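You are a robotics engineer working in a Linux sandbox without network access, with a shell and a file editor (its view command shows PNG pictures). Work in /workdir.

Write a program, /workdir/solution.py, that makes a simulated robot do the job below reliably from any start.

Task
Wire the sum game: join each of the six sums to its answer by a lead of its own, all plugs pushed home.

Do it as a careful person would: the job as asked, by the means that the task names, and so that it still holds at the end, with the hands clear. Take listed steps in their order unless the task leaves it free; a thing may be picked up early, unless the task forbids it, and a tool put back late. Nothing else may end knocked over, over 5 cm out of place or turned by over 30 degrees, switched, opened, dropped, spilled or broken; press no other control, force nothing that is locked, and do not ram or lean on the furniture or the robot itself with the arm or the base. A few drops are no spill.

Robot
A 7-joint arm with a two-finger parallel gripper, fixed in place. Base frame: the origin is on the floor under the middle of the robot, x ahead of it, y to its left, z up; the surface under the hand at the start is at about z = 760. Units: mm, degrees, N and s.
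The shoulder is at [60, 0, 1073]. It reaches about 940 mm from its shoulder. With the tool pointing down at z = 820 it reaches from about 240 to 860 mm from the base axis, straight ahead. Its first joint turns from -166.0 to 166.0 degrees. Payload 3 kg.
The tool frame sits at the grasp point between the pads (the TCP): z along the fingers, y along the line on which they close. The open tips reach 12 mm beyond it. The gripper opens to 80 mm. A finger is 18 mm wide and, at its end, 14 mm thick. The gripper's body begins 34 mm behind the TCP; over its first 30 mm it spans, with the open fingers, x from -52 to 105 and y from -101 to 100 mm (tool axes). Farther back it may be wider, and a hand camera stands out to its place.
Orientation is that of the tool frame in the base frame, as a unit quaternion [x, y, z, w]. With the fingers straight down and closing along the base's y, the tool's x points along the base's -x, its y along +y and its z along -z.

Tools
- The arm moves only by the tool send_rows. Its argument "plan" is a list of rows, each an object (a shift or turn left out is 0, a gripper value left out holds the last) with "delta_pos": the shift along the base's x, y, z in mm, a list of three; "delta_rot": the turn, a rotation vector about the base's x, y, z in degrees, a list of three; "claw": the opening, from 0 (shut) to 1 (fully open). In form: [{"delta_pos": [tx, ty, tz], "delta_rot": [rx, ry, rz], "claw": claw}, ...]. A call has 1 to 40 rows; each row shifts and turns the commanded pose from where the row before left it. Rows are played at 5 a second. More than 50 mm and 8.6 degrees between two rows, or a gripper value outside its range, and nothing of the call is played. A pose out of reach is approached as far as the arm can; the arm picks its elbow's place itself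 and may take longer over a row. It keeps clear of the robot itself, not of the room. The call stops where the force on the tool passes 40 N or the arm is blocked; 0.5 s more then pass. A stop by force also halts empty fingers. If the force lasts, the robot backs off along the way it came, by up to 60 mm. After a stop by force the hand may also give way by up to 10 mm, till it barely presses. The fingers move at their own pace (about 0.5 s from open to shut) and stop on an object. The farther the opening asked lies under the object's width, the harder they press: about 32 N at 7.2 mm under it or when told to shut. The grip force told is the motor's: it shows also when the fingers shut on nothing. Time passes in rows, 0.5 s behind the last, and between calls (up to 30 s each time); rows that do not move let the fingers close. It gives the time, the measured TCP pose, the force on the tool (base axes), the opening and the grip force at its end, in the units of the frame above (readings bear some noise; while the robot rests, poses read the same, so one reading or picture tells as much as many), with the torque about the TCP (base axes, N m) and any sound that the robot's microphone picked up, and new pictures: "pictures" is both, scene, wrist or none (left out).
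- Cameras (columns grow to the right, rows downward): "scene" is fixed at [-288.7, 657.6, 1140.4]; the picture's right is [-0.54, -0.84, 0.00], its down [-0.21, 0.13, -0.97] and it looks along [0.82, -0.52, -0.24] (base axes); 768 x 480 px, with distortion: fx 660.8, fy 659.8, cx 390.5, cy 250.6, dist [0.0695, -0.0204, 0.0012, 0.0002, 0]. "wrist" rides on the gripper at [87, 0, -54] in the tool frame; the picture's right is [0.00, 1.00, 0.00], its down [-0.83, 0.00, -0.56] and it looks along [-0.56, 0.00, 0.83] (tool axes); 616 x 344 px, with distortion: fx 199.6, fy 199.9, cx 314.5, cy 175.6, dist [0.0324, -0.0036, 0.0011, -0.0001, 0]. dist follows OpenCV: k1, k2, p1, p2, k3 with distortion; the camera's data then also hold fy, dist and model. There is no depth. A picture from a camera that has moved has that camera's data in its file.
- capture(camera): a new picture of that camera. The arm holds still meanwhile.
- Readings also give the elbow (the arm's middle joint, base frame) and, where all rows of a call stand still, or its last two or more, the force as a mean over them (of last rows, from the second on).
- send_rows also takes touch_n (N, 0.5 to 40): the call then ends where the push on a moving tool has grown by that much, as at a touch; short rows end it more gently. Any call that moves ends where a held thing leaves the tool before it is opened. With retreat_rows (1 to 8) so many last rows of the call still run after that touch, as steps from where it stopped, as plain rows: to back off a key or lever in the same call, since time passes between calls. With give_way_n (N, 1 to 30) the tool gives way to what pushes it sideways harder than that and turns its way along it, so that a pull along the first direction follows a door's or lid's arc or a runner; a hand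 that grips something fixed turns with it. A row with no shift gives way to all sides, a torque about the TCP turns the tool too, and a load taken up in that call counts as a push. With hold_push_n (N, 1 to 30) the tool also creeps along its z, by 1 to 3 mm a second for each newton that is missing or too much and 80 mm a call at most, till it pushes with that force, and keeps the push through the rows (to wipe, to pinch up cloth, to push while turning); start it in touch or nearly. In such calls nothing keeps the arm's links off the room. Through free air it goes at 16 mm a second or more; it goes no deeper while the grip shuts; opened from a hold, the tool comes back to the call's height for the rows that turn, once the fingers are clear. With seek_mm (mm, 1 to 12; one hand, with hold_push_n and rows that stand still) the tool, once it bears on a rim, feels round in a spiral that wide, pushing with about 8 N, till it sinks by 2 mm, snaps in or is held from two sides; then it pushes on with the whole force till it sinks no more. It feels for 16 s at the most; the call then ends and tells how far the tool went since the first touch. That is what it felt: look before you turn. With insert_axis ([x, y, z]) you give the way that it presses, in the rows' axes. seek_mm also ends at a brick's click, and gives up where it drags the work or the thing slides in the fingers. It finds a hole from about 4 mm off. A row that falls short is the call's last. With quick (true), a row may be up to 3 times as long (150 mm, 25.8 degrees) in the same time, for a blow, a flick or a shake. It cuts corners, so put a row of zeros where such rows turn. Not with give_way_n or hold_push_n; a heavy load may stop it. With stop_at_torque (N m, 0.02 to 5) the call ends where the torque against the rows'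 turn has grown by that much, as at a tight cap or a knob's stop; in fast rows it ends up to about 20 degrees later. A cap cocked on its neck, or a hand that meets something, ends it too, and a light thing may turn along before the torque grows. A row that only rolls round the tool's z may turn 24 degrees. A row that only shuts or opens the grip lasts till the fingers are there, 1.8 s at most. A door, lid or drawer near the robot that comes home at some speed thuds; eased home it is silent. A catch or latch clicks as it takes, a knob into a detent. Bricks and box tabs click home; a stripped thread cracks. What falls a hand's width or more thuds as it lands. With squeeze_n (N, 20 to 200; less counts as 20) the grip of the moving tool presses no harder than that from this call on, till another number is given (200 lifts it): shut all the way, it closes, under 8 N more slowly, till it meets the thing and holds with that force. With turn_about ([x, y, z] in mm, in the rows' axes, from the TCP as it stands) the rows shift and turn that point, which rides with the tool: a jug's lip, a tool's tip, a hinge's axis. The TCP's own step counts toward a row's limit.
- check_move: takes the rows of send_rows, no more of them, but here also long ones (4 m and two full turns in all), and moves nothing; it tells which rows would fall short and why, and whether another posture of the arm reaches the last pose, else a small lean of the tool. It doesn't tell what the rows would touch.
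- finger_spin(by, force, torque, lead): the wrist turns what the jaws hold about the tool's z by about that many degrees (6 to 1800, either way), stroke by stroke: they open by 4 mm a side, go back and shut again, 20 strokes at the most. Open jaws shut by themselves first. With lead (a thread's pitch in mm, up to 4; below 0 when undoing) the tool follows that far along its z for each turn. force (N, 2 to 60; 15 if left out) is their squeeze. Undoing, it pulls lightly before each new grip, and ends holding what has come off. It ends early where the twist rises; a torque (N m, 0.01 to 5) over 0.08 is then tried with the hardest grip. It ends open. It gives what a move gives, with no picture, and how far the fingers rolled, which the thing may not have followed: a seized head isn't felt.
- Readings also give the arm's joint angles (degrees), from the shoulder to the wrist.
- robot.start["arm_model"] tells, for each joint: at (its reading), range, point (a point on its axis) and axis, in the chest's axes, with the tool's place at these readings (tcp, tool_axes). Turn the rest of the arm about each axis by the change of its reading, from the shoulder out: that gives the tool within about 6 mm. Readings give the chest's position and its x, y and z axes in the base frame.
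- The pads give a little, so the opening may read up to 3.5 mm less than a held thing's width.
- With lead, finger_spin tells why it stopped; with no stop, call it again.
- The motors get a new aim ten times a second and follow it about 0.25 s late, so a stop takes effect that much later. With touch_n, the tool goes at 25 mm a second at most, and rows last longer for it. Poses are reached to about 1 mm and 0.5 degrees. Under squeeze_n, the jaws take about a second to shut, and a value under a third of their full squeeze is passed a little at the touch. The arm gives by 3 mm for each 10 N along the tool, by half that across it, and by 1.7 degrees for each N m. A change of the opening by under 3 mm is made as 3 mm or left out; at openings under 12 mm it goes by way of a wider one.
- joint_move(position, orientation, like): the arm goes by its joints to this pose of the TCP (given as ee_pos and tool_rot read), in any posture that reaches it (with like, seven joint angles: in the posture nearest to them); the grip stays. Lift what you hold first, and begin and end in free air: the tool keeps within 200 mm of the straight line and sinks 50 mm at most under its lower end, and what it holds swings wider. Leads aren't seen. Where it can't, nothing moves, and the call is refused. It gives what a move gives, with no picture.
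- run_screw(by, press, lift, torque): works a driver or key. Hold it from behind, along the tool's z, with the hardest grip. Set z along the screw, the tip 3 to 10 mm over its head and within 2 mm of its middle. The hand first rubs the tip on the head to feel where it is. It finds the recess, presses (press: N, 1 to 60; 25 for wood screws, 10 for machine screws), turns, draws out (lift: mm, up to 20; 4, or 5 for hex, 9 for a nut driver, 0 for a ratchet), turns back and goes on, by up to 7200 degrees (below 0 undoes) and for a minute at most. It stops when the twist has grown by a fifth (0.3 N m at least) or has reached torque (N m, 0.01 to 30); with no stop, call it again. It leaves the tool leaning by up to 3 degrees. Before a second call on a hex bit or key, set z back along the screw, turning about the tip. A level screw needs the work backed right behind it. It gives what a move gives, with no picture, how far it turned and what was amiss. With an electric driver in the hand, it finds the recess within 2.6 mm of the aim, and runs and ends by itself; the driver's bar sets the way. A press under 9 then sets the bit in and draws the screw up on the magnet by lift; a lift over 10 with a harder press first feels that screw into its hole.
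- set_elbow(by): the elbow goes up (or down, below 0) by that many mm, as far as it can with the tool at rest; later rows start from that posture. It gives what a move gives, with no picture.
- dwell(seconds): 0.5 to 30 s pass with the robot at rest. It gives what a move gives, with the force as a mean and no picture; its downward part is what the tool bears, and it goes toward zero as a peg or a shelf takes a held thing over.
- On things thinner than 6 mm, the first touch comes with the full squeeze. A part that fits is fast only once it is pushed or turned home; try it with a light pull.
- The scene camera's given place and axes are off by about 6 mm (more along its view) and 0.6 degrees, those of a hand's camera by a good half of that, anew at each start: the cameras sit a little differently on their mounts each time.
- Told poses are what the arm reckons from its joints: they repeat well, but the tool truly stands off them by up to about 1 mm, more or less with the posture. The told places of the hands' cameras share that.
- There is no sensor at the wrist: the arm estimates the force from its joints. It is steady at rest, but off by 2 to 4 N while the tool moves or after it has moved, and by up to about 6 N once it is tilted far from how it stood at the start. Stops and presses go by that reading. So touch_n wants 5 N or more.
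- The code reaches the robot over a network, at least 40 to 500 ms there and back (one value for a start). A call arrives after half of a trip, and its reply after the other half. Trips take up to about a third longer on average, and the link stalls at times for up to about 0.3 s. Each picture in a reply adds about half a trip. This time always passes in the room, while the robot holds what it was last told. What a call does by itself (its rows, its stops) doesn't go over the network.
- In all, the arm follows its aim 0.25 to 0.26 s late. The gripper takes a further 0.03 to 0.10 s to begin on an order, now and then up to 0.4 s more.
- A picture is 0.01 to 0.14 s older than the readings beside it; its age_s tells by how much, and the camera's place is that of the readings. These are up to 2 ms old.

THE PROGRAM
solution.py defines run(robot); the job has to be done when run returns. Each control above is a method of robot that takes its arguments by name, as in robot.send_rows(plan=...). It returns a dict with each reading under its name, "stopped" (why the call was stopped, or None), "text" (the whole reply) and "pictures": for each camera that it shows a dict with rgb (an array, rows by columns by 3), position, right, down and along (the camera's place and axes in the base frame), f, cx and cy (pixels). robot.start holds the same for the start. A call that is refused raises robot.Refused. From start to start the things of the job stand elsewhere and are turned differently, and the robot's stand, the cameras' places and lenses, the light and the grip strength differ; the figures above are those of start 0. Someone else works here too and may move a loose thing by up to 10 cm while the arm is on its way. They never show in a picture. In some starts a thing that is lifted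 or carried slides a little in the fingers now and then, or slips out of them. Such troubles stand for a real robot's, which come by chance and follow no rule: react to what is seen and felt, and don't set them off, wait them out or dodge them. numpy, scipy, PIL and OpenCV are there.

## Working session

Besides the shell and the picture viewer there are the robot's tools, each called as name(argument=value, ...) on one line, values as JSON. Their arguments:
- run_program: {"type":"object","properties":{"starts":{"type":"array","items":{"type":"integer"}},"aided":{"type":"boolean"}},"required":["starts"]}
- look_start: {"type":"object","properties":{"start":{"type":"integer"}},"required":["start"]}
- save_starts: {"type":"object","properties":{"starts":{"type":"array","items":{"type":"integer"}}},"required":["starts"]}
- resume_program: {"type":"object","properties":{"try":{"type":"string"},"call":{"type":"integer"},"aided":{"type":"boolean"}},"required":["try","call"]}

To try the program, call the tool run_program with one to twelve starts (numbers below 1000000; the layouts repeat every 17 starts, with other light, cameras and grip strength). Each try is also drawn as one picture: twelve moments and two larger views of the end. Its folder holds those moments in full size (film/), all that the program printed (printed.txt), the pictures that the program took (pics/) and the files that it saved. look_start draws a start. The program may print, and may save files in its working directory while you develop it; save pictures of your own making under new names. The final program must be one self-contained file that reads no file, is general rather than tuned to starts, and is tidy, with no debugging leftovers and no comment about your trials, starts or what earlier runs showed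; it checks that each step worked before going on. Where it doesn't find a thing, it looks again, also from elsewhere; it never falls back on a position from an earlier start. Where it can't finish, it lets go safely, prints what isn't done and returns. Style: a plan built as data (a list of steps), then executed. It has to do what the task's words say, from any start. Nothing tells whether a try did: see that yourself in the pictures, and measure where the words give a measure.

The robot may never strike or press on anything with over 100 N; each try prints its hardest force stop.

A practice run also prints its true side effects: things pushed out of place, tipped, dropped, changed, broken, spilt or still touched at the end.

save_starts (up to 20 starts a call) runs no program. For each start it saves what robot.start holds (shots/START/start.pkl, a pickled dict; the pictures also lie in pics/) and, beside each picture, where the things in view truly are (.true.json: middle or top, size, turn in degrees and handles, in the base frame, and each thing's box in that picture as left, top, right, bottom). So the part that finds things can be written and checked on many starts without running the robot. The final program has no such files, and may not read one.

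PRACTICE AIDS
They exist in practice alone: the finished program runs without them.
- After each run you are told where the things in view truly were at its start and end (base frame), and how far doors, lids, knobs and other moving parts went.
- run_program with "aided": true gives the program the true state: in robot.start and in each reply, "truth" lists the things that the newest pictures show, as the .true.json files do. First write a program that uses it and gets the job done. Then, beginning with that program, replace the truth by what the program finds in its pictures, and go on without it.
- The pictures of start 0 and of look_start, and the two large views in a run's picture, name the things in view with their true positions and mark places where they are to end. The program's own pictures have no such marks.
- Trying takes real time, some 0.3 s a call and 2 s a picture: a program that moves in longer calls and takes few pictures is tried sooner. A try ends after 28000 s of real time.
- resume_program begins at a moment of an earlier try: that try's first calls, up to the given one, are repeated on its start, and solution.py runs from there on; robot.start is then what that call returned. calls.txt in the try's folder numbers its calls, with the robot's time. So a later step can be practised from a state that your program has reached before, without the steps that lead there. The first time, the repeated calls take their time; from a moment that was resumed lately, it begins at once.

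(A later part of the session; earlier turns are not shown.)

```bash
cd /workdir && cat src/b_box.py
```

```text
# ---------------------------------------------------------------- seeing the box

def spot_box(view, top_z):
    """A rough frame of the box's top from its yellow and blue halves, or None."""
    red, green, blue = np.moveaxis(view.rgb.astype(np.float32), -1, 0)
    yellow = 3 * (np.minimum(red, green) - blue) / (red + green + blue + 30)
    under = np.append(view.position[:2], top_z)
    sheet = Sheet(Frame(under, 0.0), (520, 520), 4.0)
    seen = view.sample(yellow * view.clear(), sheet.points)
    pattern = Sheet(Frame(np.zeros(3), 0.0), (200, 200), 4.0)
    best, found = 0.45, None
    for heading in range(0, 360, 4):
        x, y = np.moveaxis(Frame(np.zeros(3), heading).local(pattern.points), -1, 0)
        inside = (abs(x) < BOX_HALF[0]) & (abs(y) < BOX_HALF[1])
        around = (x > -BOX_HALF[0] - 30) & (x < BOX_HALF[0]) & (abs(y) < BOX_HALF[1] + 30)
        shape = np.where(inside, np.where(x > 0, 0.8, -0.35), 0.0)
        shape = np.where(around, shape - shape[around].mean(), 0.0).astype(np.float32)
        area = (around / around.sum()).astype(np.float32)
        spread = cv2.filter2D(seen ** 2, -1, area) - cv2.filter2D(seen, -1, area) ** 2
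        score = cv2.filter2D(seen, -1, shape / around.sum()) / shape[around].std() / np.sqrt(spread + 0.02)
        cell = np.unravel_index(score.argmax(), score.shape)
        if score[cell] > best:
            best, found = score[cell], Frame(sheet.points[cell], float(heading))
    return found


def ink(view, sheet):
    """How much darker than its surroundings each point of a sheet is, and where it is in view."""
    valid = ndimage.binary_erosion(view.sample(view.clear(), sheet.points) > 0.99, iterations=2, border_value=1)
    light = view.sample(view.rgb.max(-1), sheet.points)
    size = int(22 / sheet.step) | 1
    paper = cv2.morphologyEx(cv2.GaussianBlur(light, (0, 0), 1 / sheet.step), cv2.MORPH_CLOSE,
                             np.ones((size, size), np.uint8))
    return np.where(valid, np.clip(1 - light / (paper + 1), 0, 1), 0).astype(np.float32), valid


def top_sheet(box, margin=0.0):
    return Sheet(box, BOX_HALF + margin, 0.5)


def cut(image, sheet, xy, half):
    """The part of a sheet's image round a point."""
    (row, column), (rows, columns) = np.round(sheet.cells(xy)).astype(int), np.round(np.divide(half, sheet.step))
    return image[row - int(rows):row + int(rows) + 1, column - int(columns):column + int(columns) + 1]


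def fit_disc(view, centre):
    """The middle of the dark socket disc near a point, from its rim; None if too little of it shows."""
    light, clear = view.rgb.max(-1), view.clear()
    spokes = np.array([level(angle) for angle in range(0, 360, 9)])
    radii = np.arange(4.5, 11.5, 0.125)
    for _ in range(3):
        points = centre + spokes[:, None] * radii[:, None]
        profile = ndimage.gaussian_filter1d(view.sample(light, points), 3, axis=1)
        rise = np.gradient(profile, axis=1)
        radius = radii[rise.argmax(1)]
        good = ((profile[:, -1] > 1.5 * profile.min(1)) & (view.sample(clear, points).min(1) > 0.99)
                & (radius > radii[0]) & (radius < radii[-1]))
        if good.sum() < 22:
            return None
        rim = spokes[good, :2] * radius[good, None]
        fit = least_squares(lambda c: np.append(np.linalg.norm(rim - c[:2], axis=1) - c[2],
                                                0.5 * (c[2] - DISC_RADIUS)),
                            (0, 0, DISC_RADIUS), loss="cauchy", f_scale=0.25)
        centre = centre + np.append(fit.x[:2], 0.0)
    return centre if np.sum(abs(fit.fun[:-1]) < 0.5) >= 22 and abs(fit.x[2] - DISC_RADIUS) < 1.2 else None


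def find_discs(view, box, reach=16.0):
    """The middles of the socket discs that show near where `box` has them, by socket."""
    sheet = Sheet(box, BOX_HALF + 10, 1.0)
    dark, _ = ink(view, sheet)
    radius = np.hypot(*np.mgrid[-12:13, -12:13])
    ring, halo = (radius > 3.5) & (radius < 7.5), (radius > 9) & (radius < 12)
    score = cv2.filter2D(dark, -1, (ring / ring.sum() - halo / halo.sum()).astype(np.float32))
    found = {}
    for index, socket in enumerate(SOCKETS):
        near = np.where(np.linalg.norm(sheet.xy - socket, axis=-1) < reach, score, 0)
        if near.max() > 0.22:
            centre = fit_disc(view, sheet.points[np.unravel_index(near.argmax(), near.shape)])
            if centre is not None:
                found[index] = centre
    return found


def calibrate(views, box):
    """The camera's mount, the box's frame and the pixel error that remains, from the discs in several views."""
    sightings = []
    for view in views:
        discs = find_discs(view, box)
        if len(discs) >= 4:
            sightings.append((view, SOCKETS[list(discs)], view.project(list(discs.values()))))
    if len(sightings) < len(views) - 2:
        raise Trouble("the sockets do not show well enough")

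    def errors(x):
        frame = Frame(x[6:9], x[9])
        for view, _, _ in sightings:
            view.remount(x[:6])
        misses = [(view.project(frame.world(sockets)) - pixels).ravel() for view, sockets, pixels in sightings]
        return np.concatenate(misses + [x[:3] / 10, x[3:6] / 1.5])

    fit = least_squares(errors, np.r_[np.zeros(6), box.origin, box.heading], loss="soft_l1", f_scale=0.5)
    for view in views:
        view.remount(fit.x[:6])
    return fit.x[:6], Frame(fit.x[6:9], fit.x[9]), float(np.sqrt(np.mean(fit.fun ** 2)))


def map_top(views, box):
    """The print on the box's top, blended from the views that show each part best."""
    total, weights = 0.0, 1e-9
    for view in views:
        discs = find_discs(view, box)
        if len(discs) < 4:
            continue
        sheet = top_sheet(fit_frame(SOCKETS[list(discs)], np.array(list(discs.values()))))
        dark, valid = ink(view, sheet)
        rays = view.position - sheet.points
        sharpness = (100 * rays[..., 2] / np.sum(rays ** 2, -1)) ** 4
        inside = np.clip(ndimage.distance_transform_edt(valid) * sheet.step / 12 - 0.3, 0, 1)
        total, weights = total + inside * sharpness * dark, weights + inside * sharpness
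    return (total / weights).astype(np.float32)


def track_box(view, box, top, reach=14.0):
    """The box's frame from the labels and discs that show within `reach` of `box`; None if they do not fit."""
    marks = np.vstack([SOCKETS, LABELS])
    pattern = top_sheet(box)
    for search in (reach, 4.0):
        sheet = top_sheet(box, 30.0)
        dark, valid = ink(view, sheet)
        used, places, labels_in_view = [], [], 0
        for index, mark in enumerate(marks):
            half = np.array([11.0, 11.0 if index < len(SOCKETS) else 20.0])
            if cut(valid, sheet, mark, half).mean() < 0.85:
                continue
            labels_in_view += index >= len(SOCKETS)
            score = cv2.matchTemplate(cut(dark, sheet, mark, half + search), cut(top, pattern, mark, half),
                                      cv2.TM_CCOEFF_NORMED)
            if score.max() > 0.7:
                peak = ndimage.center_of_mass(np.clip(score - score.max() + 0.04, 0, None))
                used.append(index)
                places.append(box.world(mark + search - np.array(peak) * sheet.step))
        if len(used) < 4:
            return None
        local, places, used = marks[used], np.array(places), np.array(used)
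        guesses = [fit_frame(local[list(pair)], places[list(pair)])
                   for pair in itertools.combinations(range(len(used)), 2)]
        agree = max((np.linalg.norm(guess.world(local) - places, axis=1) < 1.5 for guess in guesses), key=np.sum)
        if agree.sum() < 4 or np.sum(used[agree] >= len(SOCKETS)) < max(2, 0.5 * labels_in_view):
            return None
        box = fit_frame(local[agree], places[agree])
    return box
```

```bash
cd /workdir && cat src/d_plugs.py
```

```text
# ---------------------------------------------------------------- seeing the mat and the plugs

def tint_of(rgb, white):
    """Colour without brightness: the logarithms of red and of blue over green, 0 for the mat's white."""
    red, green, blue = np.moveaxis(np.log(np.asarray(rgb, np.float32) / white * white.mean() + 4), -1, 0)
    return np.stack([red - green, blue - green], -1).astype(np.float32)


def find_mat(views, box):
    """The frame of the mat under the box, and its colour."""
    floor = box.lifted(-BOX_HEIGHT)
    sheet = Sheet(floor, (300, 600), 3.0)
    shown = [view.sample(view.clear() * (1 - box_outline(view, box)), sheet.points) > 0.99 for view in views]
    colours = [view.sample(view.rgb, sheet.points) for view in views]
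    beside = (abs(sheet.xy[..., 0]) < 60) & (abs(abs(sheet.xy[..., 1]) - 260) < 80)
    white = np.median(np.vstack([rgb[valid & beside] for rgb, valid in zip(colours, shown)]), 0)
    votes = [valid * np.where(np.linalg.norm(tint_of(rgb, white), axis=-1) < 0.15, 1.0, -1.0)
             for rgb, valid in zip(colours, shown)]
    vote = np.clip(np.sum(votes, 0), -1, 1).astype(np.float32)
    pattern, best, found = Sheet(Frame(np.zeros(3), 0.0), (300, 500), 3.0), -np.inf, None
    for turn in range(-30, 31, 2):
        beyond = np.max(abs(Frame(np.zeros(3), turn).local(pattern.points)) - MAT_HALF, -1)
        rim = np.where(abs(beyond) < 20, -np.sign(beyond), 0).astype(np.float32)
        score = cv2.filter2D(vote, -1, rim, borderType=cv2.BORDER_CONSTANT)
        if score.max() > best:
            best = score.max()
            found = Frame(sheet.points[np.unravel_index(score.argmax(), score.shape)], box.heading + turn)
    return found, white


def box_outline(view, box):
    """1 where the picture shows the box."""
    corners = np.array([(1, 1), (1, -1), (-1, -1), (-1, 1), (1, 1)]) * (BOX_HALF + 2)
    edge = np.vstack([np.linspace(a, b, 20) for a, b in zip(corners, corners[1:])])
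    mask = np.zeros(view.rgb.shape[:2], np.float32)
    for height in (0.0, -BOX_HEIGHT / 2, -BOX_HEIGHT):
        cv2.fillPoly(mask, [view.project(box.world(edge, height)).astype(np.int32)], 1.0)
    return mask


def likeness(view, white, tint=None):
    """From 0 to 1, how much each pixel looks like a lead of this tint, or like any lead on the mat."""
    rgb = cv2.GaussianBlur(view.rgb.astype(np.float32), (0, 0), 0.6)
    seen, light = tint_of(rgb, white), (rgb / white).max(-1)
    strength = np.linalg.norm(seen, axis=-1)
    paper = cv2.morphologyEx(cv2.GaussianBlur(light, (0, 0), 2), cv2.MORPH_CLOSE, np.ones((35, 35), np.uint8))
    dark = np.clip((0.75 - light / (paper + 0.01)) / 0.4, 0, 1)
    if tint is None:
        return np.maximum(dark, np.clip(strength / 0.4 - 0.3, 0, 1))
    if np.linalg.norm(tint) < 0.3:
        return dark * np.clip((0.45 - strength) / 0.2, 0, 1)
    along = seen @ tint / (tint @ tint)
    across = abs(seen @ np.array([-tint[1], tint[0]])) / (tint @ tint)
    return (np.clip(along / 0.6 - 0.2, 0, 1) * np.clip((0.35 * along + 0.05 - across) / 0.12, 0, 1)).astype(np.float32)


@dataclass
class Plug:
    """A plug: the middle of its body's front face, and the way its pin points."""
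    front: np.ndarray
    axis: np.ndarray
    score: float = 0.0

    @property
    def heading(self):
        return heading_of(self.axis)

    def at(self, back):
        return self.front - np.multiply.outer(back, self.axis)

    def distance(self, points):
        """How far points are from the plug's axis, seen from above."""
        back = np.clip((self.front - points) @ self.axis, -PIN, BODY + RELIEF)
        return np.linalg.norm((points - self.at(back))[..., :2], axis=-1)

    def in_tool(self, position, axes):
        return Plug((self.front - position) @ axes, self.axis @ axes, self.score)

    def from_tool(self, position, axes):
        return Plug(position + axes @ self.front, axes @ self.axis, self.score)


def spot_plugs(view, alike, sheet, least=0.65):
    """The plugs that lie in a sheet's plane, roughly placed, best first."""
    seen = view.sample(alike * view.clear(), sheet.points)
    pattern, scores = Sheet(Frame(np.zeros(3), 0.0), (42, 42), sheet.step), []
    headings = np.arange(0, 360, 10)
    for heading in headings:
        ahead, aside = np.moveaxis(Frame(np.zeros(3), heading).local(pattern.points), -1, 0)
        back, aside = BODY / 2 - ahead, abs(aside)
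        radius = np.interp(back, (BODY, BODY + 0.1, BODY + RELIEF, BODY + RELIEF + 5), (6.0, 4.2, 2.5, 2.0))
        parts = ((1.0, (back > 0) & (back < BODY) & (aside < 5.5)),
                 (0.25, (back > BODY) & (back < BODY + RELIEF + 14) & (aside < radius)),
                 (-0.7, (back > 0) & (back < BODY + RELIEF + 8) & (aside > radius + 2) & (aside < radius + 8)),
                 (-0.55, (back < -3) & (back > -22) & (aside < 6)))
        shape = sum(weight * part / part.sum() for weight, part in parts)
        scores.append(cv2.filter2D(seen, -1, shape.astype(np.float32)))
    best, plugs = np.max(scores, 0), []
    while best.max() > least:
        cell = np.unravel_index(best.argmax(), best.shape)
        axis = level(sheet.frame.heading + headings[np.argmax([score[cell] for score in scores])])
        plugs.append(Plug(sheet.points[cell] + axis * BODY / 2, axis, float(best[cell])))
        offset = sheet.points - sheet.points[cell]
        best[np.linalg.norm(offset - np.clip(offset @ axis, -22, 15)[..., None] * axis, axis=-1) < 11] = 0
    return plugs


def silhouette(view, plug, pixels):
    """From 0 to 1, how much of each pixel the plug's body and relief cover."""
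    first = unit(np.cross(plug.axis, view.position - plug.front))
    angles = np.linspace(0, 2 * np.pi, 24, endpoint=False)[:, None]
    ring = np.cos(angles) * first + np.sin(angles) * np.cross(plug.axis, first)
    distance = np.inf
    for part in (((0, BODY_RADIUS), (BODY, BODY_RADIUS)), ((BODY, 4.2), (BODY + RELIEF, 2.5))):
        points = view.project(np.vstack([plug.at(back) + radius * ring for back, radius in part]))
        sides = ConvexHull(points).equations
        distance = np.minimum(distance, np.max(pixels @ sides[:, :2].T + sides[:, 2], -1))
    return 0.5 - 0.5 * np.tanh(distance / 1.2)


def fit_plug(view, alike, model, spreads, longest=BODY + RELIEF):
    """The plug `model(x)` whose outline fits best; x starts at 0 and stays within about `spreads`."""
    spreads, x = np.asarray(spreads, float), np.zeros(len(spreads))
    clear = view.clear()
    for margin in (7, 4):
        plug = model(x)
        mask = np.zeros(alike.shape, np.uint8)
        ends = view.project(plug.at(np.array([0.0, longest - BODY_RADIUS]))).round().astype(int)
        radius = BODY_RADIUS * view.picture["f"] / ((plug.front - view.position) @ view.axes[:, 2])
        cv2.line(mask, tuple(map(int, ends[0])), tuple(map(int, ends[1])), 1, int(np.clip(2 * (radius + margin), 1, 99)))
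        rows, columns = np.nonzero(mask * clear)
        if len(rows) < 60:
            return plug
        pixels, seen = np.column_stack([columns, rows]).astype(float), alike[rows, columns]
        x = least_squares(lambda x: np.append(silhouette(view, model(x), pixels) - seen, x / spreads), x,
                          loss="soft_l1", f_scale=0.4, max_nfev=25).x
    plug = model(x)
    cover = silhouette(view, plug, pixels)
    plug.score = float(np.minimum(cover, seen).sum() / (np.maximum(cover, seen).sum() + 1e-6))
    return plug


def fit_lying(view, alike, rough):
    return fit_plug(view, alike, lambda x: Plug(rough.front + np.append(x[:2], 0.0), level(rough.heading + x[2])),
                    (5, 5, 10))


def fit_standing(view, alike, socket):
    """The plug that stands in a socket."""
    fits = [fit_plug(view, alike, lambda x: Plug(socket + x + UP * height, -UP), (0.3, 0.3, 8.0))
            for height in (0.0, 8.0)]
    return max(fits, key=lambda plug: plug.score)


def fit_held(view, alike, held):
    """The plug between the pads, taken to have slid along its axis since it was `held` there (tool frame)."""
    def model(x, slide):
        return Plug(held.at(x[1] + slide) + (0.0, x[0], 0.0), held.axis).from_tool(view.tcp, view.tool)

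    fits = [fit_plug(view, alike, lambda x: model(x, slide), (2.0, 4.0), longest=BODY - 6) for slide in (-5, 0, 5)]
    return max(fits, key=lambda plug: plug.score).in_tool(view.tcp, view.tool)


def fit_rim(view, front):
    """The middle of an upright plug's front at a known height, from the edge of its rim towards the camera."""
    spokes = np.array([level(heading_of(view.position - front) + angle) for angle in range(-80, 81, 8)])
    steps = np.linspace(-3.5, 3.5, 29)
    for _ in range(5):
        points = front + BODY_RADIUS * spokes
        rim = view.project(points)
        tangents = view.project(points + 0.1 * np.cross(UP, spokes)) - rim
        normals = tangents[:, ::-1] * (1, -1) / np.linalg.norm(tangents, axis=1, keepdims=True)
        normals *= np.sign(np.sum(normals * (view.project(points + spokes) - rim), 1, keepdims=True))
        pixels = (rim[:, None] + normals[:, None] * steps[:, None]).astype(np.float32)
        colours = cv2.remap(view.rgb.astype(np.float32), pixels[..., 0], pixels[..., 1], cv2.INTER_CUBIC)
        outside = colours[:, -5:].mean(1, keepdims=True)
        contrast = colours[:, :5].mean(1, keepdims=True) - outside
        inside = np.sum((colours - outside) * contrast, -1) / (np.sum(contrast ** 2, -1) + 1)
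        offsets = (np.clip(inside, -0.1, 1.1).mean(1) - 0.5) * np.ptp(steps)
        weights = np.clip(np.linalg.norm(contrast[:, 0], axis=1) / 40, 0, 1)
        slopes = np.stack([np.sum((view.project(points + way) - rim) * normals, 1) for way in np.eye(3)[:2]], 1)
        fit = least_squares(lambda x: weights * (slopes @ x - offsets), (0, 0), loss="soft_l1", f_scale=0.3)
        front = front + np.append(fit.x, 0.0)
    return front


def tint_of_plug(view, white, plug):
    across = np.cross(UP, plug.axis) * np.linspace(-3, 3, 5)[:, None, None]
    rgb = view.sample(view.rgb, plug.at(np.linspace(4, BODY - 4, 9)) + across)
    return np.median(tint_of(rgb, white).reshape(-1, 2), 0)
```

```bash
cd /workdir && cat src/e_bench.py src/g_run.py
```

```text
# ---------------------------------------------------------------- choosing grips and places

PICK_OPENING = 24.0
REAR_GRIP = 17.5
STANDING = Plug(np.array([-3.0, 0.0, 30.5]), np.array([0.0, 0.0, 1.0]))


def block(*ranges):
    """A grid of points that fills a block."""
    sides = [np.linspace(low, high, int(np.ceil((high - low) / 8.0)) + 1) for low, high in ranges]
    return np.stack(np.meshgrid(*sides), -1).reshape(-1, 3)


HAND = np.vstack([
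    block((-PAD_HALF, PAD_HALF), (PICK_OPENING / 2, PICK_OPENING / 2 + 14), (-12, FINGERTIP)),
    block((-PAD_HALF, PAD_HALF), (-PICK_OPENING / 2 - 14, -PICK_OPENING / 2), (-12, FINGERTIP)),
    block((-17, 17), (-101, 101), (-36, -36)),
    block((-32, 32), (-101, 101), (-64, -64)),
    block((-52, -20), (-32, 32), (-53, -45)),
    block((70, 105), (-22, 22), (-44, -36)),
])


def pad_exit(tilt):
    """Where the axis of a lying plug leaves the pads, in the tool frame, with the fingertips on the mat."""
    return np.array([BODY_RADIUS / np.sin(np.radians(tilt)) - PAD_HALF, 0.0, FINGERTIP])


@dataclass
class Grip:
    """A way to take a lying plug. One with a steep tilt takes its rear, so that it can be stood up."""
    tilt: float
    turn: float

    @property
    def by_rear(self):
        return self.tilt > 30.0

    def pose(self, plug):
        heading, tilt = plug.heading + self.turn, np.radians(self.tilt)
        axes = tool_axes(heading, self.tilt)
        if self.by_rear:
            return Pose(plug.at(REAR_GRIP) - axes @ pad_exit(self.tilt), heading, self.tilt)
        depth = FINGERTIP + (PAD_HALF * np.sin(tilt) - BODY_RADIUS) / np.cos(tilt)
        return Pose(plug.at(BODY / 2) - depth * axes[:, 2], heading, self.tilt)


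GRIPS = sorted((Grip(tilt, turn) for tilt in (45, 40, 35) for turn in (0, -8, 8, -16, 16, -24, 24)),
               key=lambda grip: 0.5 * abs(grip.turn) - grip.tilt)
GRIPS += [Grip(tilt, flip + turn) for turn in (0, -12, 12, -24, 24) for tilt in (15, 0) for flip in (0, 180)]


@dataclass
class Lead:
    """A lead: its colour, where a loose plug of it was last, and the sockets that it is in."""
    tint: np.ndarray
    place: np.ndarray
    sockets: list = field(default_factory=list)


@dataclass
class Bench:
    """What is known of the work place."""
    box: Frame
    top: np.ndarray
    mat: Frame
    white: np.ndarray
    leads: list = field(default_factory=list)
    lying: list = field(default_factory=list)

    @property
    def filled(self):
        return [socket for lead in self.leads for socket in lead.sockets]

    def socket(self, index):
        return self.box.world(SOCKETS[index])

    def on_box(self, points, margin=0.0):
        return np.all(abs(self.box.local(points)) < BOX_HALF + margin, -1)

    def ground(self, points, taken):
        """The height that the hand has to keep above. Other things stand close behind and beside the mat."""
        x, y = self.mat.local(points).T
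        beyond = np.maximum(x - MAT_HALF[0], abs(y) - MAT_HALF[1])
        height = self.mat.origin[2] + np.select([beyond > 140, beyond > 70, beyond > 36], [190, 70, 47], -2.0)
        height[self.on_box(points, 4.0)] = self.box.origin[2] + (3.0 if not self.on_box(taken.front) else -2.0)
        for index in self.filled:
            near = np.linalg.norm((points - self.socket(index))[:, :2], axis=1) < BODY_RADIUS + 7
            height[near] = self.box.origin[2] + BODY + RELIEF + 3
        for plug in self.lying:
            if plug.distance(taken.at(BODY / 2)) > BODY_RADIUS:
                near = plug.distance(points) < BODY_RADIUS + 3
                height[near] = np.maximum(height[near], plug.front[2] + BODY_RADIUS + 1)
        return height

    def allows(self, grip, plug):
        pose = grip.pose(plug)
        if not pose.feasible:
            return False
        points = pose.position + HAND @ pose.axes.T
        return bool(np.all(points[:, 2] > self.ground(points, plug)))

    def best_grip(self, plug):
        return next((grip for grip in GRIPS if self.allows(grip, plug)), None)

    def free_spot(self, side, socket, grip=None):
        """Where a plug can be taken with ease, within the cord's reach of a socket, its cord towards the box."""
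        def merit(plug):
            astray = [Plug(plug.front + level(way) * 20, level(plug.heading + turn))
                      for way, turn in ((0, 25), (90, -25), (180, 25), (270, -25), (90, 25), (270, 25))]
            ease = np.mean([any(self.allows(grip, other) for grip in GRIPS[:7]) for other in astray])
            room = min([np.min(other.distance(plug.at(np.array([0.0, BODY])))) for other in self.lying] + [70.0])
            span = np.linalg.norm((plug.front - self.socket(socket))[:2])
            return ease + room / 70 - max(span - CORD + 45, 0) / 20 - self.mat.local(plug.front)[0] / 200

        spots = [Plug(self.mat.world((x, side * y), BODY_RADIUS), level(self.mat.heading + side * heading))
                 for x in (-80, -40, 0) for y in (300, 270, 330, 240) for heading in (135, 155, 115)]
        return max(spots, key=lambda plug: merit(plug) - 10 * (grip is not None and not self.allows(grip, plug)))

    def wall(self, side):
        """A free place on an end wall of the box, at the height of its top, and the heading towards it."""
        def room(x):
            way = self.box.world([(x, side * (BOX_HALF[1] + out)) for out in (0, 15)])
            return min([np.min(plug.distance(way)) for plug in self.lying] + [20.0])

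        return self.box.world((max((0, -15, 15, -30, 30), key=room), side * BOX_HALF[1])), self.box.heading - side * 90

    def approaches(self, socket):
        """Headings for the camera at a socket, those with the freest line of sight first."""
        def hindrance(turn):
            sight = self.socket(socket) + np.outer((15, 30, 45, 60), level(self.box.heading + 180 + turn))
            gaps = [np.linalg.norm(sight - self.socket(other), axis=1).min() for other in self.filled if other != socket]
            return abs(turn) / 15 - min(gaps + [20.0])

        headings = [self.box.heading + 180 + turn for turn in sorted((0, -25, 25, -50, 50, -75, 75), key=hindrance)]
        return [heading for heading in headings if Pose(self.socket(socket) + UP * 50, heading).feasible]


# ---------------------------------------------------------------- the plan

@dataclass
class Step:
    """Putting one plug of a lead into one socket, by a series of the worker's actions."""
    name: str
    lead: Lead
    socket: int
    actions: tuple


def make_plan(bench, pairs):
    """Front leads go first, and each lead starts at the socket that is nearest to its end of the box."""
    leads = sorted(bench.leads, key=lambda lead: bench.mat.local(lead.place)[0])

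    def nearest_first(lead, sockets):
        return sorted(sockets, key=lambda socket: np.linalg.norm(bench.socket(socket) - lead.place))

    def span(order):
        return sum(np.sum((bench.socket(nearest_first(lead, sockets)[0]) - lead.place) ** 2)
                   for lead, (_, *sockets) in zip(leads, order))

    plan = []
    for lead, (text, *sockets) in zip(leads, min(itertools.permutations(pairs), key=span)):
        first, second = nearest_first(lead, sockets)
        plan += [Step(f"the first plug for {text}", lead, first, ("take", "stand_up", "lay_out", "insert", "press")),
                 Step(f"the second plug for {text}", lead, second, ("take", "stand_up", "insert", "press"))]
    return plan


def run(robot):
    worker = Worker(robot)
    pairs = worker.survey()
    for step in make_plan(worker.bench, pairs):
        for attempt in range(3):
            try:
                for action in step.actions:
                    getattr(worker, action)(step.lead, step.socket)
                break
            except Trouble as trouble:
                print(f"{step.name}: {trouble}")
                worker.arm.lift(40.0)
                if worker.held:
                    worker.put_down(step.lead, step.socket)
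                if step.socket in step.lead.sockets:
                    break
```

```bash
cd /workdir && cat src/f_work.py; cat dev/hooks.py dev/first2.py dev/build.sh dev/lg.sh dev/crop.py
```

```text
# ---------------------------------------------------------------- the steps

TRAVEL = 110.0
GENTLE, FIRM = 20, 200
BOX_VIEWS = (((0, 110), 85, 150, 0), ((0, 85), 30, 165, 28), ((0, 0), 0, 160, 30), ((0, 0), 0, 260, 10),
             ((0, -85), -30, 165, 28), ((0, -110), -75, 150, 0))


class Worker:
    """The steps of the job. Each one checks its result and raises Trouble if it is not as it should be."""

    def __init__(self, robot):
        self.arm = Arm(robot)
        self.bench = None
        self.grip = None
        self.held = None
        self.finds = [np.zeros(2)]

    # ---- looking

    def travel(self, goal, **options):
        top = self.bench.box.origin[2] if self.bench else TABLE_Z + 45
        self.arm.travel(goal, top + TRAVEL, **options)

    def look_at(self, target, heading, distance, tilt=25.0):
        self.travel(viewpoint(target, heading, distance, tilt), opening=None if self.held else FULL_OPENING)
        return self.arm.look()

    def look_out(self):
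        """A first frame of the box, from high up, and the view that shows it."""
        top = TABLE_Z + 45
        guess = spot_box(View(self.arm.robot.start["pictures"]["wrist"], self.arm.reading, self.arm.mount), top) \
            if self.bench is None else self.bench.box
        bearing = heading_of(guess.origin if guess else self.arm.position)
        for turn in (0, -30, 30, -60, 60):
            self.travel(Pose(level(bearing + turn) * 570 + UP * (top + 235), bearing + turn + 180, 20))
            view = self.arm.look()
            box = spot_box(view, top)
            discs = find_discs(view, box) if box else {}
            if len(discs) >= 8:
                return fit_frame(SOCKETS[list(discs)], np.array(list(discs.values()))), view
        raise Trouble("the box is not to be seen")

    def survey(self):
        """Finds the box, the mat and the leads, and returns the sums with their sockets."""
        self.bench = None
        box, overview = self.look_out()
        views = [self.look_at(box.world(xy), box.heading + 180 + turn, distance, tilt)
                 for xy, turn, distance, tilt in BOX_VIEWS]
        for _ in range(2):
            self.arm.mount, box, error = calibrate(views, box)
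        if error > 0.8:
            raise Trouble("the views of the box do not agree")
        top = map_top(views, box)
        pairs = read_pairs(top, box)
        overview.remount(self.arm.mount)
        ends = [self.look_at(box.world((-30, side * 265), -BOX_HEIGHT), box.heading + 180 + side * 15, 280)
                for side in (-1, 1)]
        self.bench = Bench(box, top, *find_mat([overview, views[3]] + ends, box))
        for view, side in zip(ends, (-1, 1)):
            self.note_plugs(view, side)
            for plug in self.bench.lying:
                tint = tint_of_plug(view, self.bench.white, plug)
                if (self.side_of(plug.front) == side and plug.score > 0.72
                        and all(np.linalg.norm(tint - lead.tint) > 0.3 for lead in self.bench.leads)):
                    self.bench.leads.append(Lead(tint, plug.front))
        if len(self.bench.leads) != len(pairs):
            raise Trouble(f"{len(self.bench.leads)} leads are seen for {len(pairs)} sums")
        return pairs

    def side_of(self, point):
        return 1 if self.bench.box.local(point)[1] > 0 else -1

    def note_plugs(self, view, side):
        """Notes the plugs that lie on one half of the mat."""
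        bench = self.bench
        sheet = Sheet(bench.mat.lifted(BODY_RADIUS), MAT_HALF / (1, 2) - 3, 1.5, (0, side * MAT_HALF[1] / 2))
        rough = spot_plugs(view, likeness(view, bench.white) * (1 - box_outline(view, bench.box)), sheet, 0.75)
        fits = [fit_lying(view, likeness(view, bench.white, tint_of_plug(view, bench.white, plug)), plug)
                for plug in rough]
        bench.lying = [plug for plug in bench.lying if self.side_of(plug.front) != side]
        bench.lying += [plug for plug in fits if plug.score > 0.65 and not bench.on_box(plug.at(BODY / 2), 12)]

    def follow_box(self, view):
        """Brings the box's frame up to date from a view, and from others if need be; returns how far it moved."""
        bench = self.bench
        box = track_box(view, bench.box, bench.top)
        for turn in (0, -40, 40):
            if box is None:
                view = self.look_at(bench.box.origin, bench.box.heading + 180 + turn, 230, 15)
                guesses = (bench.box, spot_box(view, bench.box.origin[2]))
                box = next(filter(None, (track_box(view, guess, bench.top) for guess in guesses if guess)), None)
        if box is None:
            raise Trouble("the box is not to be seen")
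        moved = np.linalg.norm(box.world(SOCKETS) - bench.box.world(SOCKETS), axis=1).max()
        bench.box = box
        return moved

    def loose_plugs(self, view, lead, centre, reach):
        """The lead's plugs that lie within reach of a point, on the mat or on the box."""
        bench, plugs = self.bench, []
        alike = likeness(view, bench.white, lead.tint)
        pixels = np.stack(np.indices(alike.shape)[::-1], -1).astype(float)
        for socket in lead.sockets:
            alike = alike * (1 - silhouette(view, Plug(bench.socket(socket), -UP), pixels))
        on_box = box_outline(view, bench.box)
        for frame, shown in ((bench.mat, 1 - on_box), (bench.box, on_box)):
            sheet = Sheet(frame.lifted(BODY_RADIUS), (reach, reach), 1.5, frame.local(centre))
            fits = [fit_lying(view, alike, plug) for plug in spot_plugs(view, alike * shown, sheet)]
            plugs += [plug for plug in fits if plug.score > 0.62
                      and bench.on_box(plug.at(BODY / 2)) == (frame is bench.box)]
        return sorted(plugs, key=lambda plug: -plug.score)[:2 - len(lead.sockets)]

    def find(self, lead):
        """The lead's loose plug that is easiest to take, and the grip for it."""
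        bench = self.bench
        side = self.side_of(lead.place)
        places = [(lead.place, 15 * side), (bench.mat.world((0, side * 250)), -45 * side), (bench.box.origin, 0),
                  (bench.mat.world((0, -side * 250)), -15 * side), (bench.mat.world((-100, 0)), 40)]
        for place, turn in places:
            view = self.look_at(place, bench.mat.heading + 180 + turn, 260)
            bench.box = track_box(view, bench.box, bench.top) or bench.box
            self.note_plugs(view, self.side_of(place))
            choices = [(plug, bench.best_grip(plug)) for plug in self.loose_plugs(view, lead, place, 200)]
            choices = [(plug, grip) for plug, grip in choices if grip]
            if choices:
                return min(choices, key=lambda choice: GRIPS.index(choice[1]) + 0.01 * bench.mat.local(choice[0].front)[0])
        raise Trouble("no plug of the lead is seen where it can be taken")

    def see_held(self, view, lead, swings=(0,)):
        plug = fit_held(view, likeness(view, self.bench.white, lead.tint), self.held, swings)
        if self.arm.opening < 9.0 or plug.score < 0.5:
            raise Trouble("the plug is no longer held by its body")
        return plug

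    # ---- handling

    def take(self, lead, socket):
        """Takes a loose plug of the lead by its rear; one that lies badly for that is first moved."""
        for _ in range(3):
            self.pick(lead)
            if self.grip.by_rear:
                return
            self.put_down(lead, socket)
        raise Trouble("the plug does not come to lie well")

    def pick(self, lead):
        arm, bench = self.arm, self.bench
        plug, grip = self.find(lead)
        for _ in range(3):
            lead.place = plug.front
            self.travel(grip.pose(plug).shifted(UP * 60), opening=PICK_OPENING)
            near = self.loose_plugs(arm.look(), lead, plug.front, 70)
            if not near:
                raise Trouble("the plug is not where it was seen")
            before, plug = plug, min(near, key=lambda other: np.linalg.norm(other.front - plug.front))
            if np.linalg.norm(plug.front - before.front) < 15 and plug.axis @ before.axis > 0.9 and bench.allows(grip, plug):
                break
            grip = bench.best_grip(plug)
            if grip is None:
                raise Trouble("there is no room to take the plug")
        else:
            raise Trouble("the plug does not lie still")
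        pose = grip.pose(plug)
        arm.go(pose.shifted(UP * 40), pose.shifted(UP * 8), step=15.0)
        arm.go(pose.shifted(UP * 6))
        for _ in range(2):
            if arm.position[2] > pose.position[2] + 2.0:
                arm.lower(arm.position[2] - pose.position[2] + 3.0, 7.0)
        if arm.position[2] > pose.position[2] + 4.5:
            raise Trouble("something is in the way of the hand")
        arm.grip(0.0, squeeze_n=GENTLE)
        if not 9.5 < arm.opening < 12.5:
            arm.grip(PICK_OPENING)
            raise Trouble("the fingers did not close on the plug alone")
        aligned = Plug(plug.front, level(pose.heading + 180 * (abs(grip.turn) > 90)))
        self.grip, self.held = grip, aligned.in_tool(arm.position, arm.axes)
        self.held.front[1] = 0.0
        bench.lying = [other for other in bench.lying if other.distance(plug.at(BODY / 2)) > BODY_RADIUS]
        arm.lift(50.0)

    def put_down(self, lead, socket):
        """Lays the held plug where it is easy to take again."""
        arm, bench = self.arm, self.bench
        grip = Grip(self.grip.tilt, 180 * (abs(self.grip.turn) > 90))
        anchor = (lead.sockets + [socket])[0]
        spot = bench.free_spot(self.side_of(bench.socket(anchor) if lead.sockets else arm.position), anchor, grip)
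        self.travel(grip.pose(spot).shifted(UP * 30))
        arm.lower(30.0, 7.0, step=3.0)
        arm.grip(PICK_OPENING)
        self.held, lead.place = None, spot.front
        arm.lift(50.0)

    def stand_up(self, lead, socket):
        """Strokes the pin along an end wall of the box, so that the plug swings in line with the fingers."""
        arm, bench = self.arm, self.bench
        side = self.side_of(arm.position)
        for _ in range(3):
            wall, heading = bench.wall(side)
            self.travel(Pose(wall + UP * TRAVEL - level(heading) * 10, heading, 20.0))
            view = arm.look()
            seen = self.see_held(view, lead)
            if self.follow_box(view) < 15.0:
                break
        wall, heading = bench.wall(side)
        ahead, pivot = level(heading), pad_exit(self.grip.tilt)
        length = np.linalg.norm(seen.at(-PIN) - pivot) - 1.5

        def pose(done, back=0.0):
            slope = np.radians(self.grip.tilt + (90 - self.grip.tilt) * done)
            out = 2 + length * np.cos(slope) + back - 2 * done
            height = -20 + 14 * done + length * np.sin(slope) - 1.3 * back / np.tan(slope)
            return Pose(wall - ahead * out + UP * height - tool_axes(heading, 0) @ pivot, heading)

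        self.travel(pose(0, 4).shifted(UP * 45 - ahead * 5))
        arm.go(pose(0, 4), step=8.0)
        arm.move(*[pose(done) for done in np.linspace(0, 1, 13)], step=2.0, squeeze_n=GENTLE)
        arm.go(arm.aim.shifted(-ahead * 6), step=3.0, squeeze_n=FIRM)
        self.held = Plug(STANDING.front + (0, 0, length - 30), STANDING.axis)
        arm.lift(40.0)
        lead.place = wall - ahead * 40
        self.see_held(arm.look(), lead, (0, 20))

    def lay_out(self, lead, socket):
        """Lifts the lead till its other plug hangs free, and lays that one where it is easy to take."""
        arm, bench = self.arm, self.bench
        spot = bench.free_spot(self.side_of(arm.position), socket)
        heading = arm.aim.heading
        foot = spot.at(-PIN) + level(heading) * 35
        arm.go(arm.aim.shifted(UP * 40), Pose(foot + UP * 350, heading), step=20.0)
        arm.robot.dwell(seconds=1.0)
        arc = ((0, 310), (45, 275), (110, 235), (170, 180), (205, 140))
        arm.go(*[Pose(foot - spot.axis * way + UP * height, heading) for way, height in arc], step=15.0)
        lead.place = spot.front

    def insert(self, lead, socket):
        """Feels the pin into a socket and pushes it in."""
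        arm, bench = self.arm, self.bench
        heading = bench.approaches(socket)[0]

        def over(point, height, tilt=0.0):
            return Pose(point + UP * height - tool_axes(heading, tilt) @ self.held.at(-PIN), heading, tilt)

        for _ in range(3):
            self.travel(over(bench.socket(socket), 16.0))
            view = arm.look()
            seen = self.see_held(view, lead, (0, 20))
            if self.follow_box(view) < 10.0 and np.linalg.norm(arm.position - view.tcp) < 1.0:
                break
        hole = bench.socket(socket)
        disc = fit_disc(view, hole)
        if disc is not None and np.linalg.norm(disc - hole) < 1.5:
            hole = disc

        arm.go(over(hole + level(heading + 90) * 7, 10.0), step=6.0)
        if not arm.lower(22.0, 7.0):
            raise Trouble("the pin did not meet the box")
        self.held = self.felt(seen, view, hole[2])
        swing = np.degrees(np.arctan2(self.held.axis[0], self.held.axis[2]))
        arm.lift(5.0)
        if not -25.0 < swing < 12.0:
            raise Trouble("the plug does not stand straight in the fingers")
        tilt = float(np.clip(-swing, -7.0, 25.0))

        frame, misses = Frame(hole, heading), []
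        for _ in range(16):
            target = over(frame.world(next_probe(np.median(self.finds, 0), misses)), 3.0, tilt)
            arm.go(target, step=4.0)
            if np.linalg.norm((arm.position - target.position)[:2]) > 0.4:
                arm.go(target)
            arm.lower(10.0, 9.0, step=1.0)
            tip = self.held.from_tool(arm.position, arm.axes).at(-PIN)
            if tip[2] < hole[2] - 2.4:
                break
            misses.append(frame.local(tip))
            arm.lift(3.0 + hole[2] - tip[2])
        else:
            raise Trouble("the pin does not find the hole")
        self.finds.append(frame.local(tip))
        arm.lower(tip[2] - hole[2] + PIN + 6.0, 16.0)
        view = arm.look()
        plug = fit_standing(view, likeness(view, bench.white, lead.tint), hole)
        if plug.score < 0.5 or plug.front[2] > hole[2] + PIN / 2:
            raise Trouble("the pin did not go in")
        arm.grip(18.0)
        self.held = None
        lead.sockets.append(socket)

    def felt(self, seen, view, height):
        """The held plug, from the line of sight to its front and from the height at which its pin touches."""
        eye = (view.position - view.tcp) @ view.tool
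        pivot = np.array([STANDING.front[0], seen.front[1], FINGERTIP - 3.0])
        fronts = seen.front + np.outer(np.arange(-15, 15, 0.1), unit(seen.front - eye))
        plugs = [Plug(front, unit(front - pivot)) for front in fronts]
        position, axes = self.arm.position, self.arm.axes
        return min(plugs, key=lambda plug: abs(plug.from_tool(position, axes).at(-PIN)[2] - height))

    def press(self, lead, socket):
        """Presses a plug home on its shoulder."""
        arm, bench = self.arm, self.bench
        hole, heading = bench.socket(socket), arm.aim.heading
        shoulder = Pose(hole + UP * (BODY + FINGERTIP), heading)
        arm.go(shoulder.shifted(UP * 8), step=4.0)
        arm.grip(8.6, squeeze_n=GENTLE)
        met = arm.lower(22.0, 30.0, step=1.5)
        gap = arm.position[2] - shoulder.position[2]
        arm.lift(3.0)
        arm.grip(18.0)
        arm.go(shoulder.shifted(UP * 50), step=12.0)
        view = arm.look()
        plug = fit_standing(view, likeness(view, bench.white, lead.tint), hole)
        if not met or abs(gap) > 2.0 or plug.score < 0.5:
            raise Trouble("the plug is not home")


def next_probe(likely, misses):
    """Where the hole most likely is, given the places where the pin has missed it."""
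    grid = np.stack(np.mgrid[-6:6.1:0.2, -6:6.1:0.2], -1)
    chance = (1 + np.sum(((grid - likely) / (2.2, 1.3)) ** 2, -1)) ** -2.5
    for miss in misses:
        chance *= 1 - 0.95 * np.exp(-(np.linalg.norm(grid - miss, axis=-1) / 1.0) ** 4)
    chance = ndimage.gaussian_filter(chance, 2.5)
    return grid[np.unravel_index(chance.argmax(), chance.shape)]


# ---- practice only
import pickle, traceback, functools
np.set_printoptions(precision=1, suppress=True, linewidth=200)
LOG = open('log.txt', 'w', buffering=1)
def log(*a): print(*a, file=LOG)
_print = print
def print(*a, **k):
    if 'file' not in k: log('!!', *a)
    _print(*a, **k)
class Spy:
    def __init__(s, robot):
        s.r = robot; s.start = robot.start; s.Refused = robot.Refused; s.n = 0; s.last = robot.start; s.calls = 0; s.truth = None; s.tag = ''
    def send_rows(s, **k):
        L = s.last = s.r.send_rows(**k); s.calls += 1
        o = ' '.join(f'{a[:2]}{b:g}' for a, b in k.items() if a != 'plan')
        log(f"   #{s.calls} t{L['time_s']:.0f} n{len(k['plan'])} p{L['ee_pos']} F{L['contact_force']} w{L['grip_width']} q{[round(q) for q in L['joint angles'][4:]]} {o} {(L['stopped'] or '')[:60]} {L.get('sound') or ''}")
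        return L
    def dwell(s, **k):
        L = s.last = s.r.dwell(**k); s.calls += 1
        return L
    def capture(s, **k):
        L = s.r.capture(**k); s.calls += 1; s.truth = L.get('truth')
        c = dict(L['pictures'][k['camera']]); c['rgb'] = cv2.imencode('.png', c['rgb'])[1]
        w = WORKER[0]
        pickle.dump(dict(cam=c, reading={a: s.last[a] for a in ('ee_pos', 'tool_rot', 'grip_width')}, truth=s.truth, mount=w.arm.mount, tag=s.tag, state=state(w)), open(f'v{s.n:03d}.pkl', 'wb'))
        near = ''
        if s.truth and w.held:
            R = w.arm.axes
            for t in s.truth:
                if t['name'].endswith('plug') and np.linalg.norm(np.array(t['centre']) - w.arm.position) < 35:
                    near += f" {t['name']} in tool {(np.array(t['centre']) - w.arm.position) @ R} tilt {t.get('tilt')}"
        log(f'   #{s.calls} pic v{s.n:03d}{near}'); s.n += 1
        return L
WORKER = []
def state(w):
    b = w.bench
    if b is None: return None
    return dict(box=(b.box.origin, b.box.heading), mat=(b.mat.origin, b.mat.heading), white=b.white, leads=[(l.tint, l.place, list(l.sockets)) for l in b.leads],
                lying=[(p.front, p.axis) for p in b.lying], held=w.held and (w.held.front, w.held.axis), grip=w.grip and (w.grip.tilt, w.grip.turn), lead=getattr(w, 'cur', None))
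def brief(x):
    b = WORKER[0].bench
    if isinstance(x, Plug):
        if np.linalg.norm(x.front) < 100: return f'Held({x.front} a{np.degrees(np.arctan2(x.axis[0], x.axis[2])):.1f} s{x.score:.2f})'
        return f'Plug({b.box.local(x.front)} z{x.front[2] - b.box.origin[2]:.1f} h{wrap(x.heading - b.box.heading):.0f} s{x.score:.2f})'
    if isinstance(x, (list, tuple)): return '[' + ', '.join(map(brief, x)) + ']'
    if isinstance(x, Frame): return f'Frame({x.origin} {x.heading:.1f})'
    if isinstance(x, Lead): return f'Lead{[id(l) for l in b.leads].index(id(x))}{x.tint}'
    if isinstance(x, float): return f'{x:.2f}'
    return str(x)
def watch(owner, name, step=False):
    f = getattr(owner, name) if owner else globals()[name]
    @functools.wraps(f)
    def g(*a, **k):
        if step:
            w = a[0]; w.arm.robot.tag = name; log(f'== {name}', brief(a[1:]), f'#{w.arm.robot.calls}')
            if len(a) > 1 and isinstance(a[1], Lead): w.cur = [id(l) for l in w.bench.leads].index(id(a[1]))
        r = f(*a, **k)
        if r is not None: log(f'  > {name}', brief(r))
        return r
    setattr(owner, name, g) if owner else globals().__setitem__(name, g)
for n in ('survey', 'pick', 'put_down', 'stand_up', 'lay_out', 'insert', 'press'): watch(Worker, n, True)
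for n in ('find', 'loose_plugs', 'follow_box', 'felt'): watch(Worker, n)
for n in ('fit_held', 'fit_standing', 'next_probe'): watch(None, n)
watch(Bench, 'free_spot')
_init = Worker.__init__
def init(s, robot): WORKER.append(s); s.bench = None; _init(s, robot)
Worker.__init__ = init
_run = run
def run(robot):
    spy = Spy(robot)
    try: _run(spy)
    except Exception:
        log(traceback.format_exc()); _print(traceback.format_exc()[-600:])
    if WORKER[0].bench: pickle.dump(WORKER[0].bench.top, open('top.pkl', 'wb'))
_mp = make_plan
def make_plan(bench, pairs): return _mp(bench, pairs)[:2]
#!/bin/sh
# build.sh [extra dev files]: dev build; "final" gives the plain program
cd /workdir
if [ "$1" = final ]; then cat src/*.py > solution.py; else cat src/*.py dev/hooks.py "$@" > solution.py; fi
python3 -m py_compile solution.py && wc -l solution.py
#!/bin/sh
# lg.sh run_start from to : compact log
sed -n "${2:-1},${3:-9999}p" /workdir/runs/$1/log.txt | sed 's/stopped in row \([0-9]*\): the force on the tool changed.*/TOUCH\1/; s/, /,/g; s/  */ /g' | cut -c1-170
# crop.py out run cols scale box(x0,y0,x1,y1) n...
exec(open('/workdir/dev/off.py').read())
out,cols,sc=sys.argv[1],int(sys.argv[2]),float(sys.argv[3]); x0,y0,x1,y1=map(int,sys.argv[4].split(','))
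T=[]; run=None
for a in sys.argv[5:]:
    if '_' in a: run=a; continue
    v=load(f'/workdir/runs/{run}/v{int(a):03d}.pkl'); t=cv2.resize(v.rgb[y0:y1,x0:x1],None,fx=sc,fy=sc,interpolation=cv2.INTER_CUBIC if sc>1 else cv2.INTER_AREA)
    cv2.putText(t,f"{run[9:]}:{a} {v.extra.get('tag','')}",(3,14),0,0.45,(255,255,255),1); T.append(t)
while len(T)%cols: T.append(T[0]*0)
save(out,np.vstack([np.hstack(T[i:i+cols]) for i in range(0,len(T),cols)]))
```

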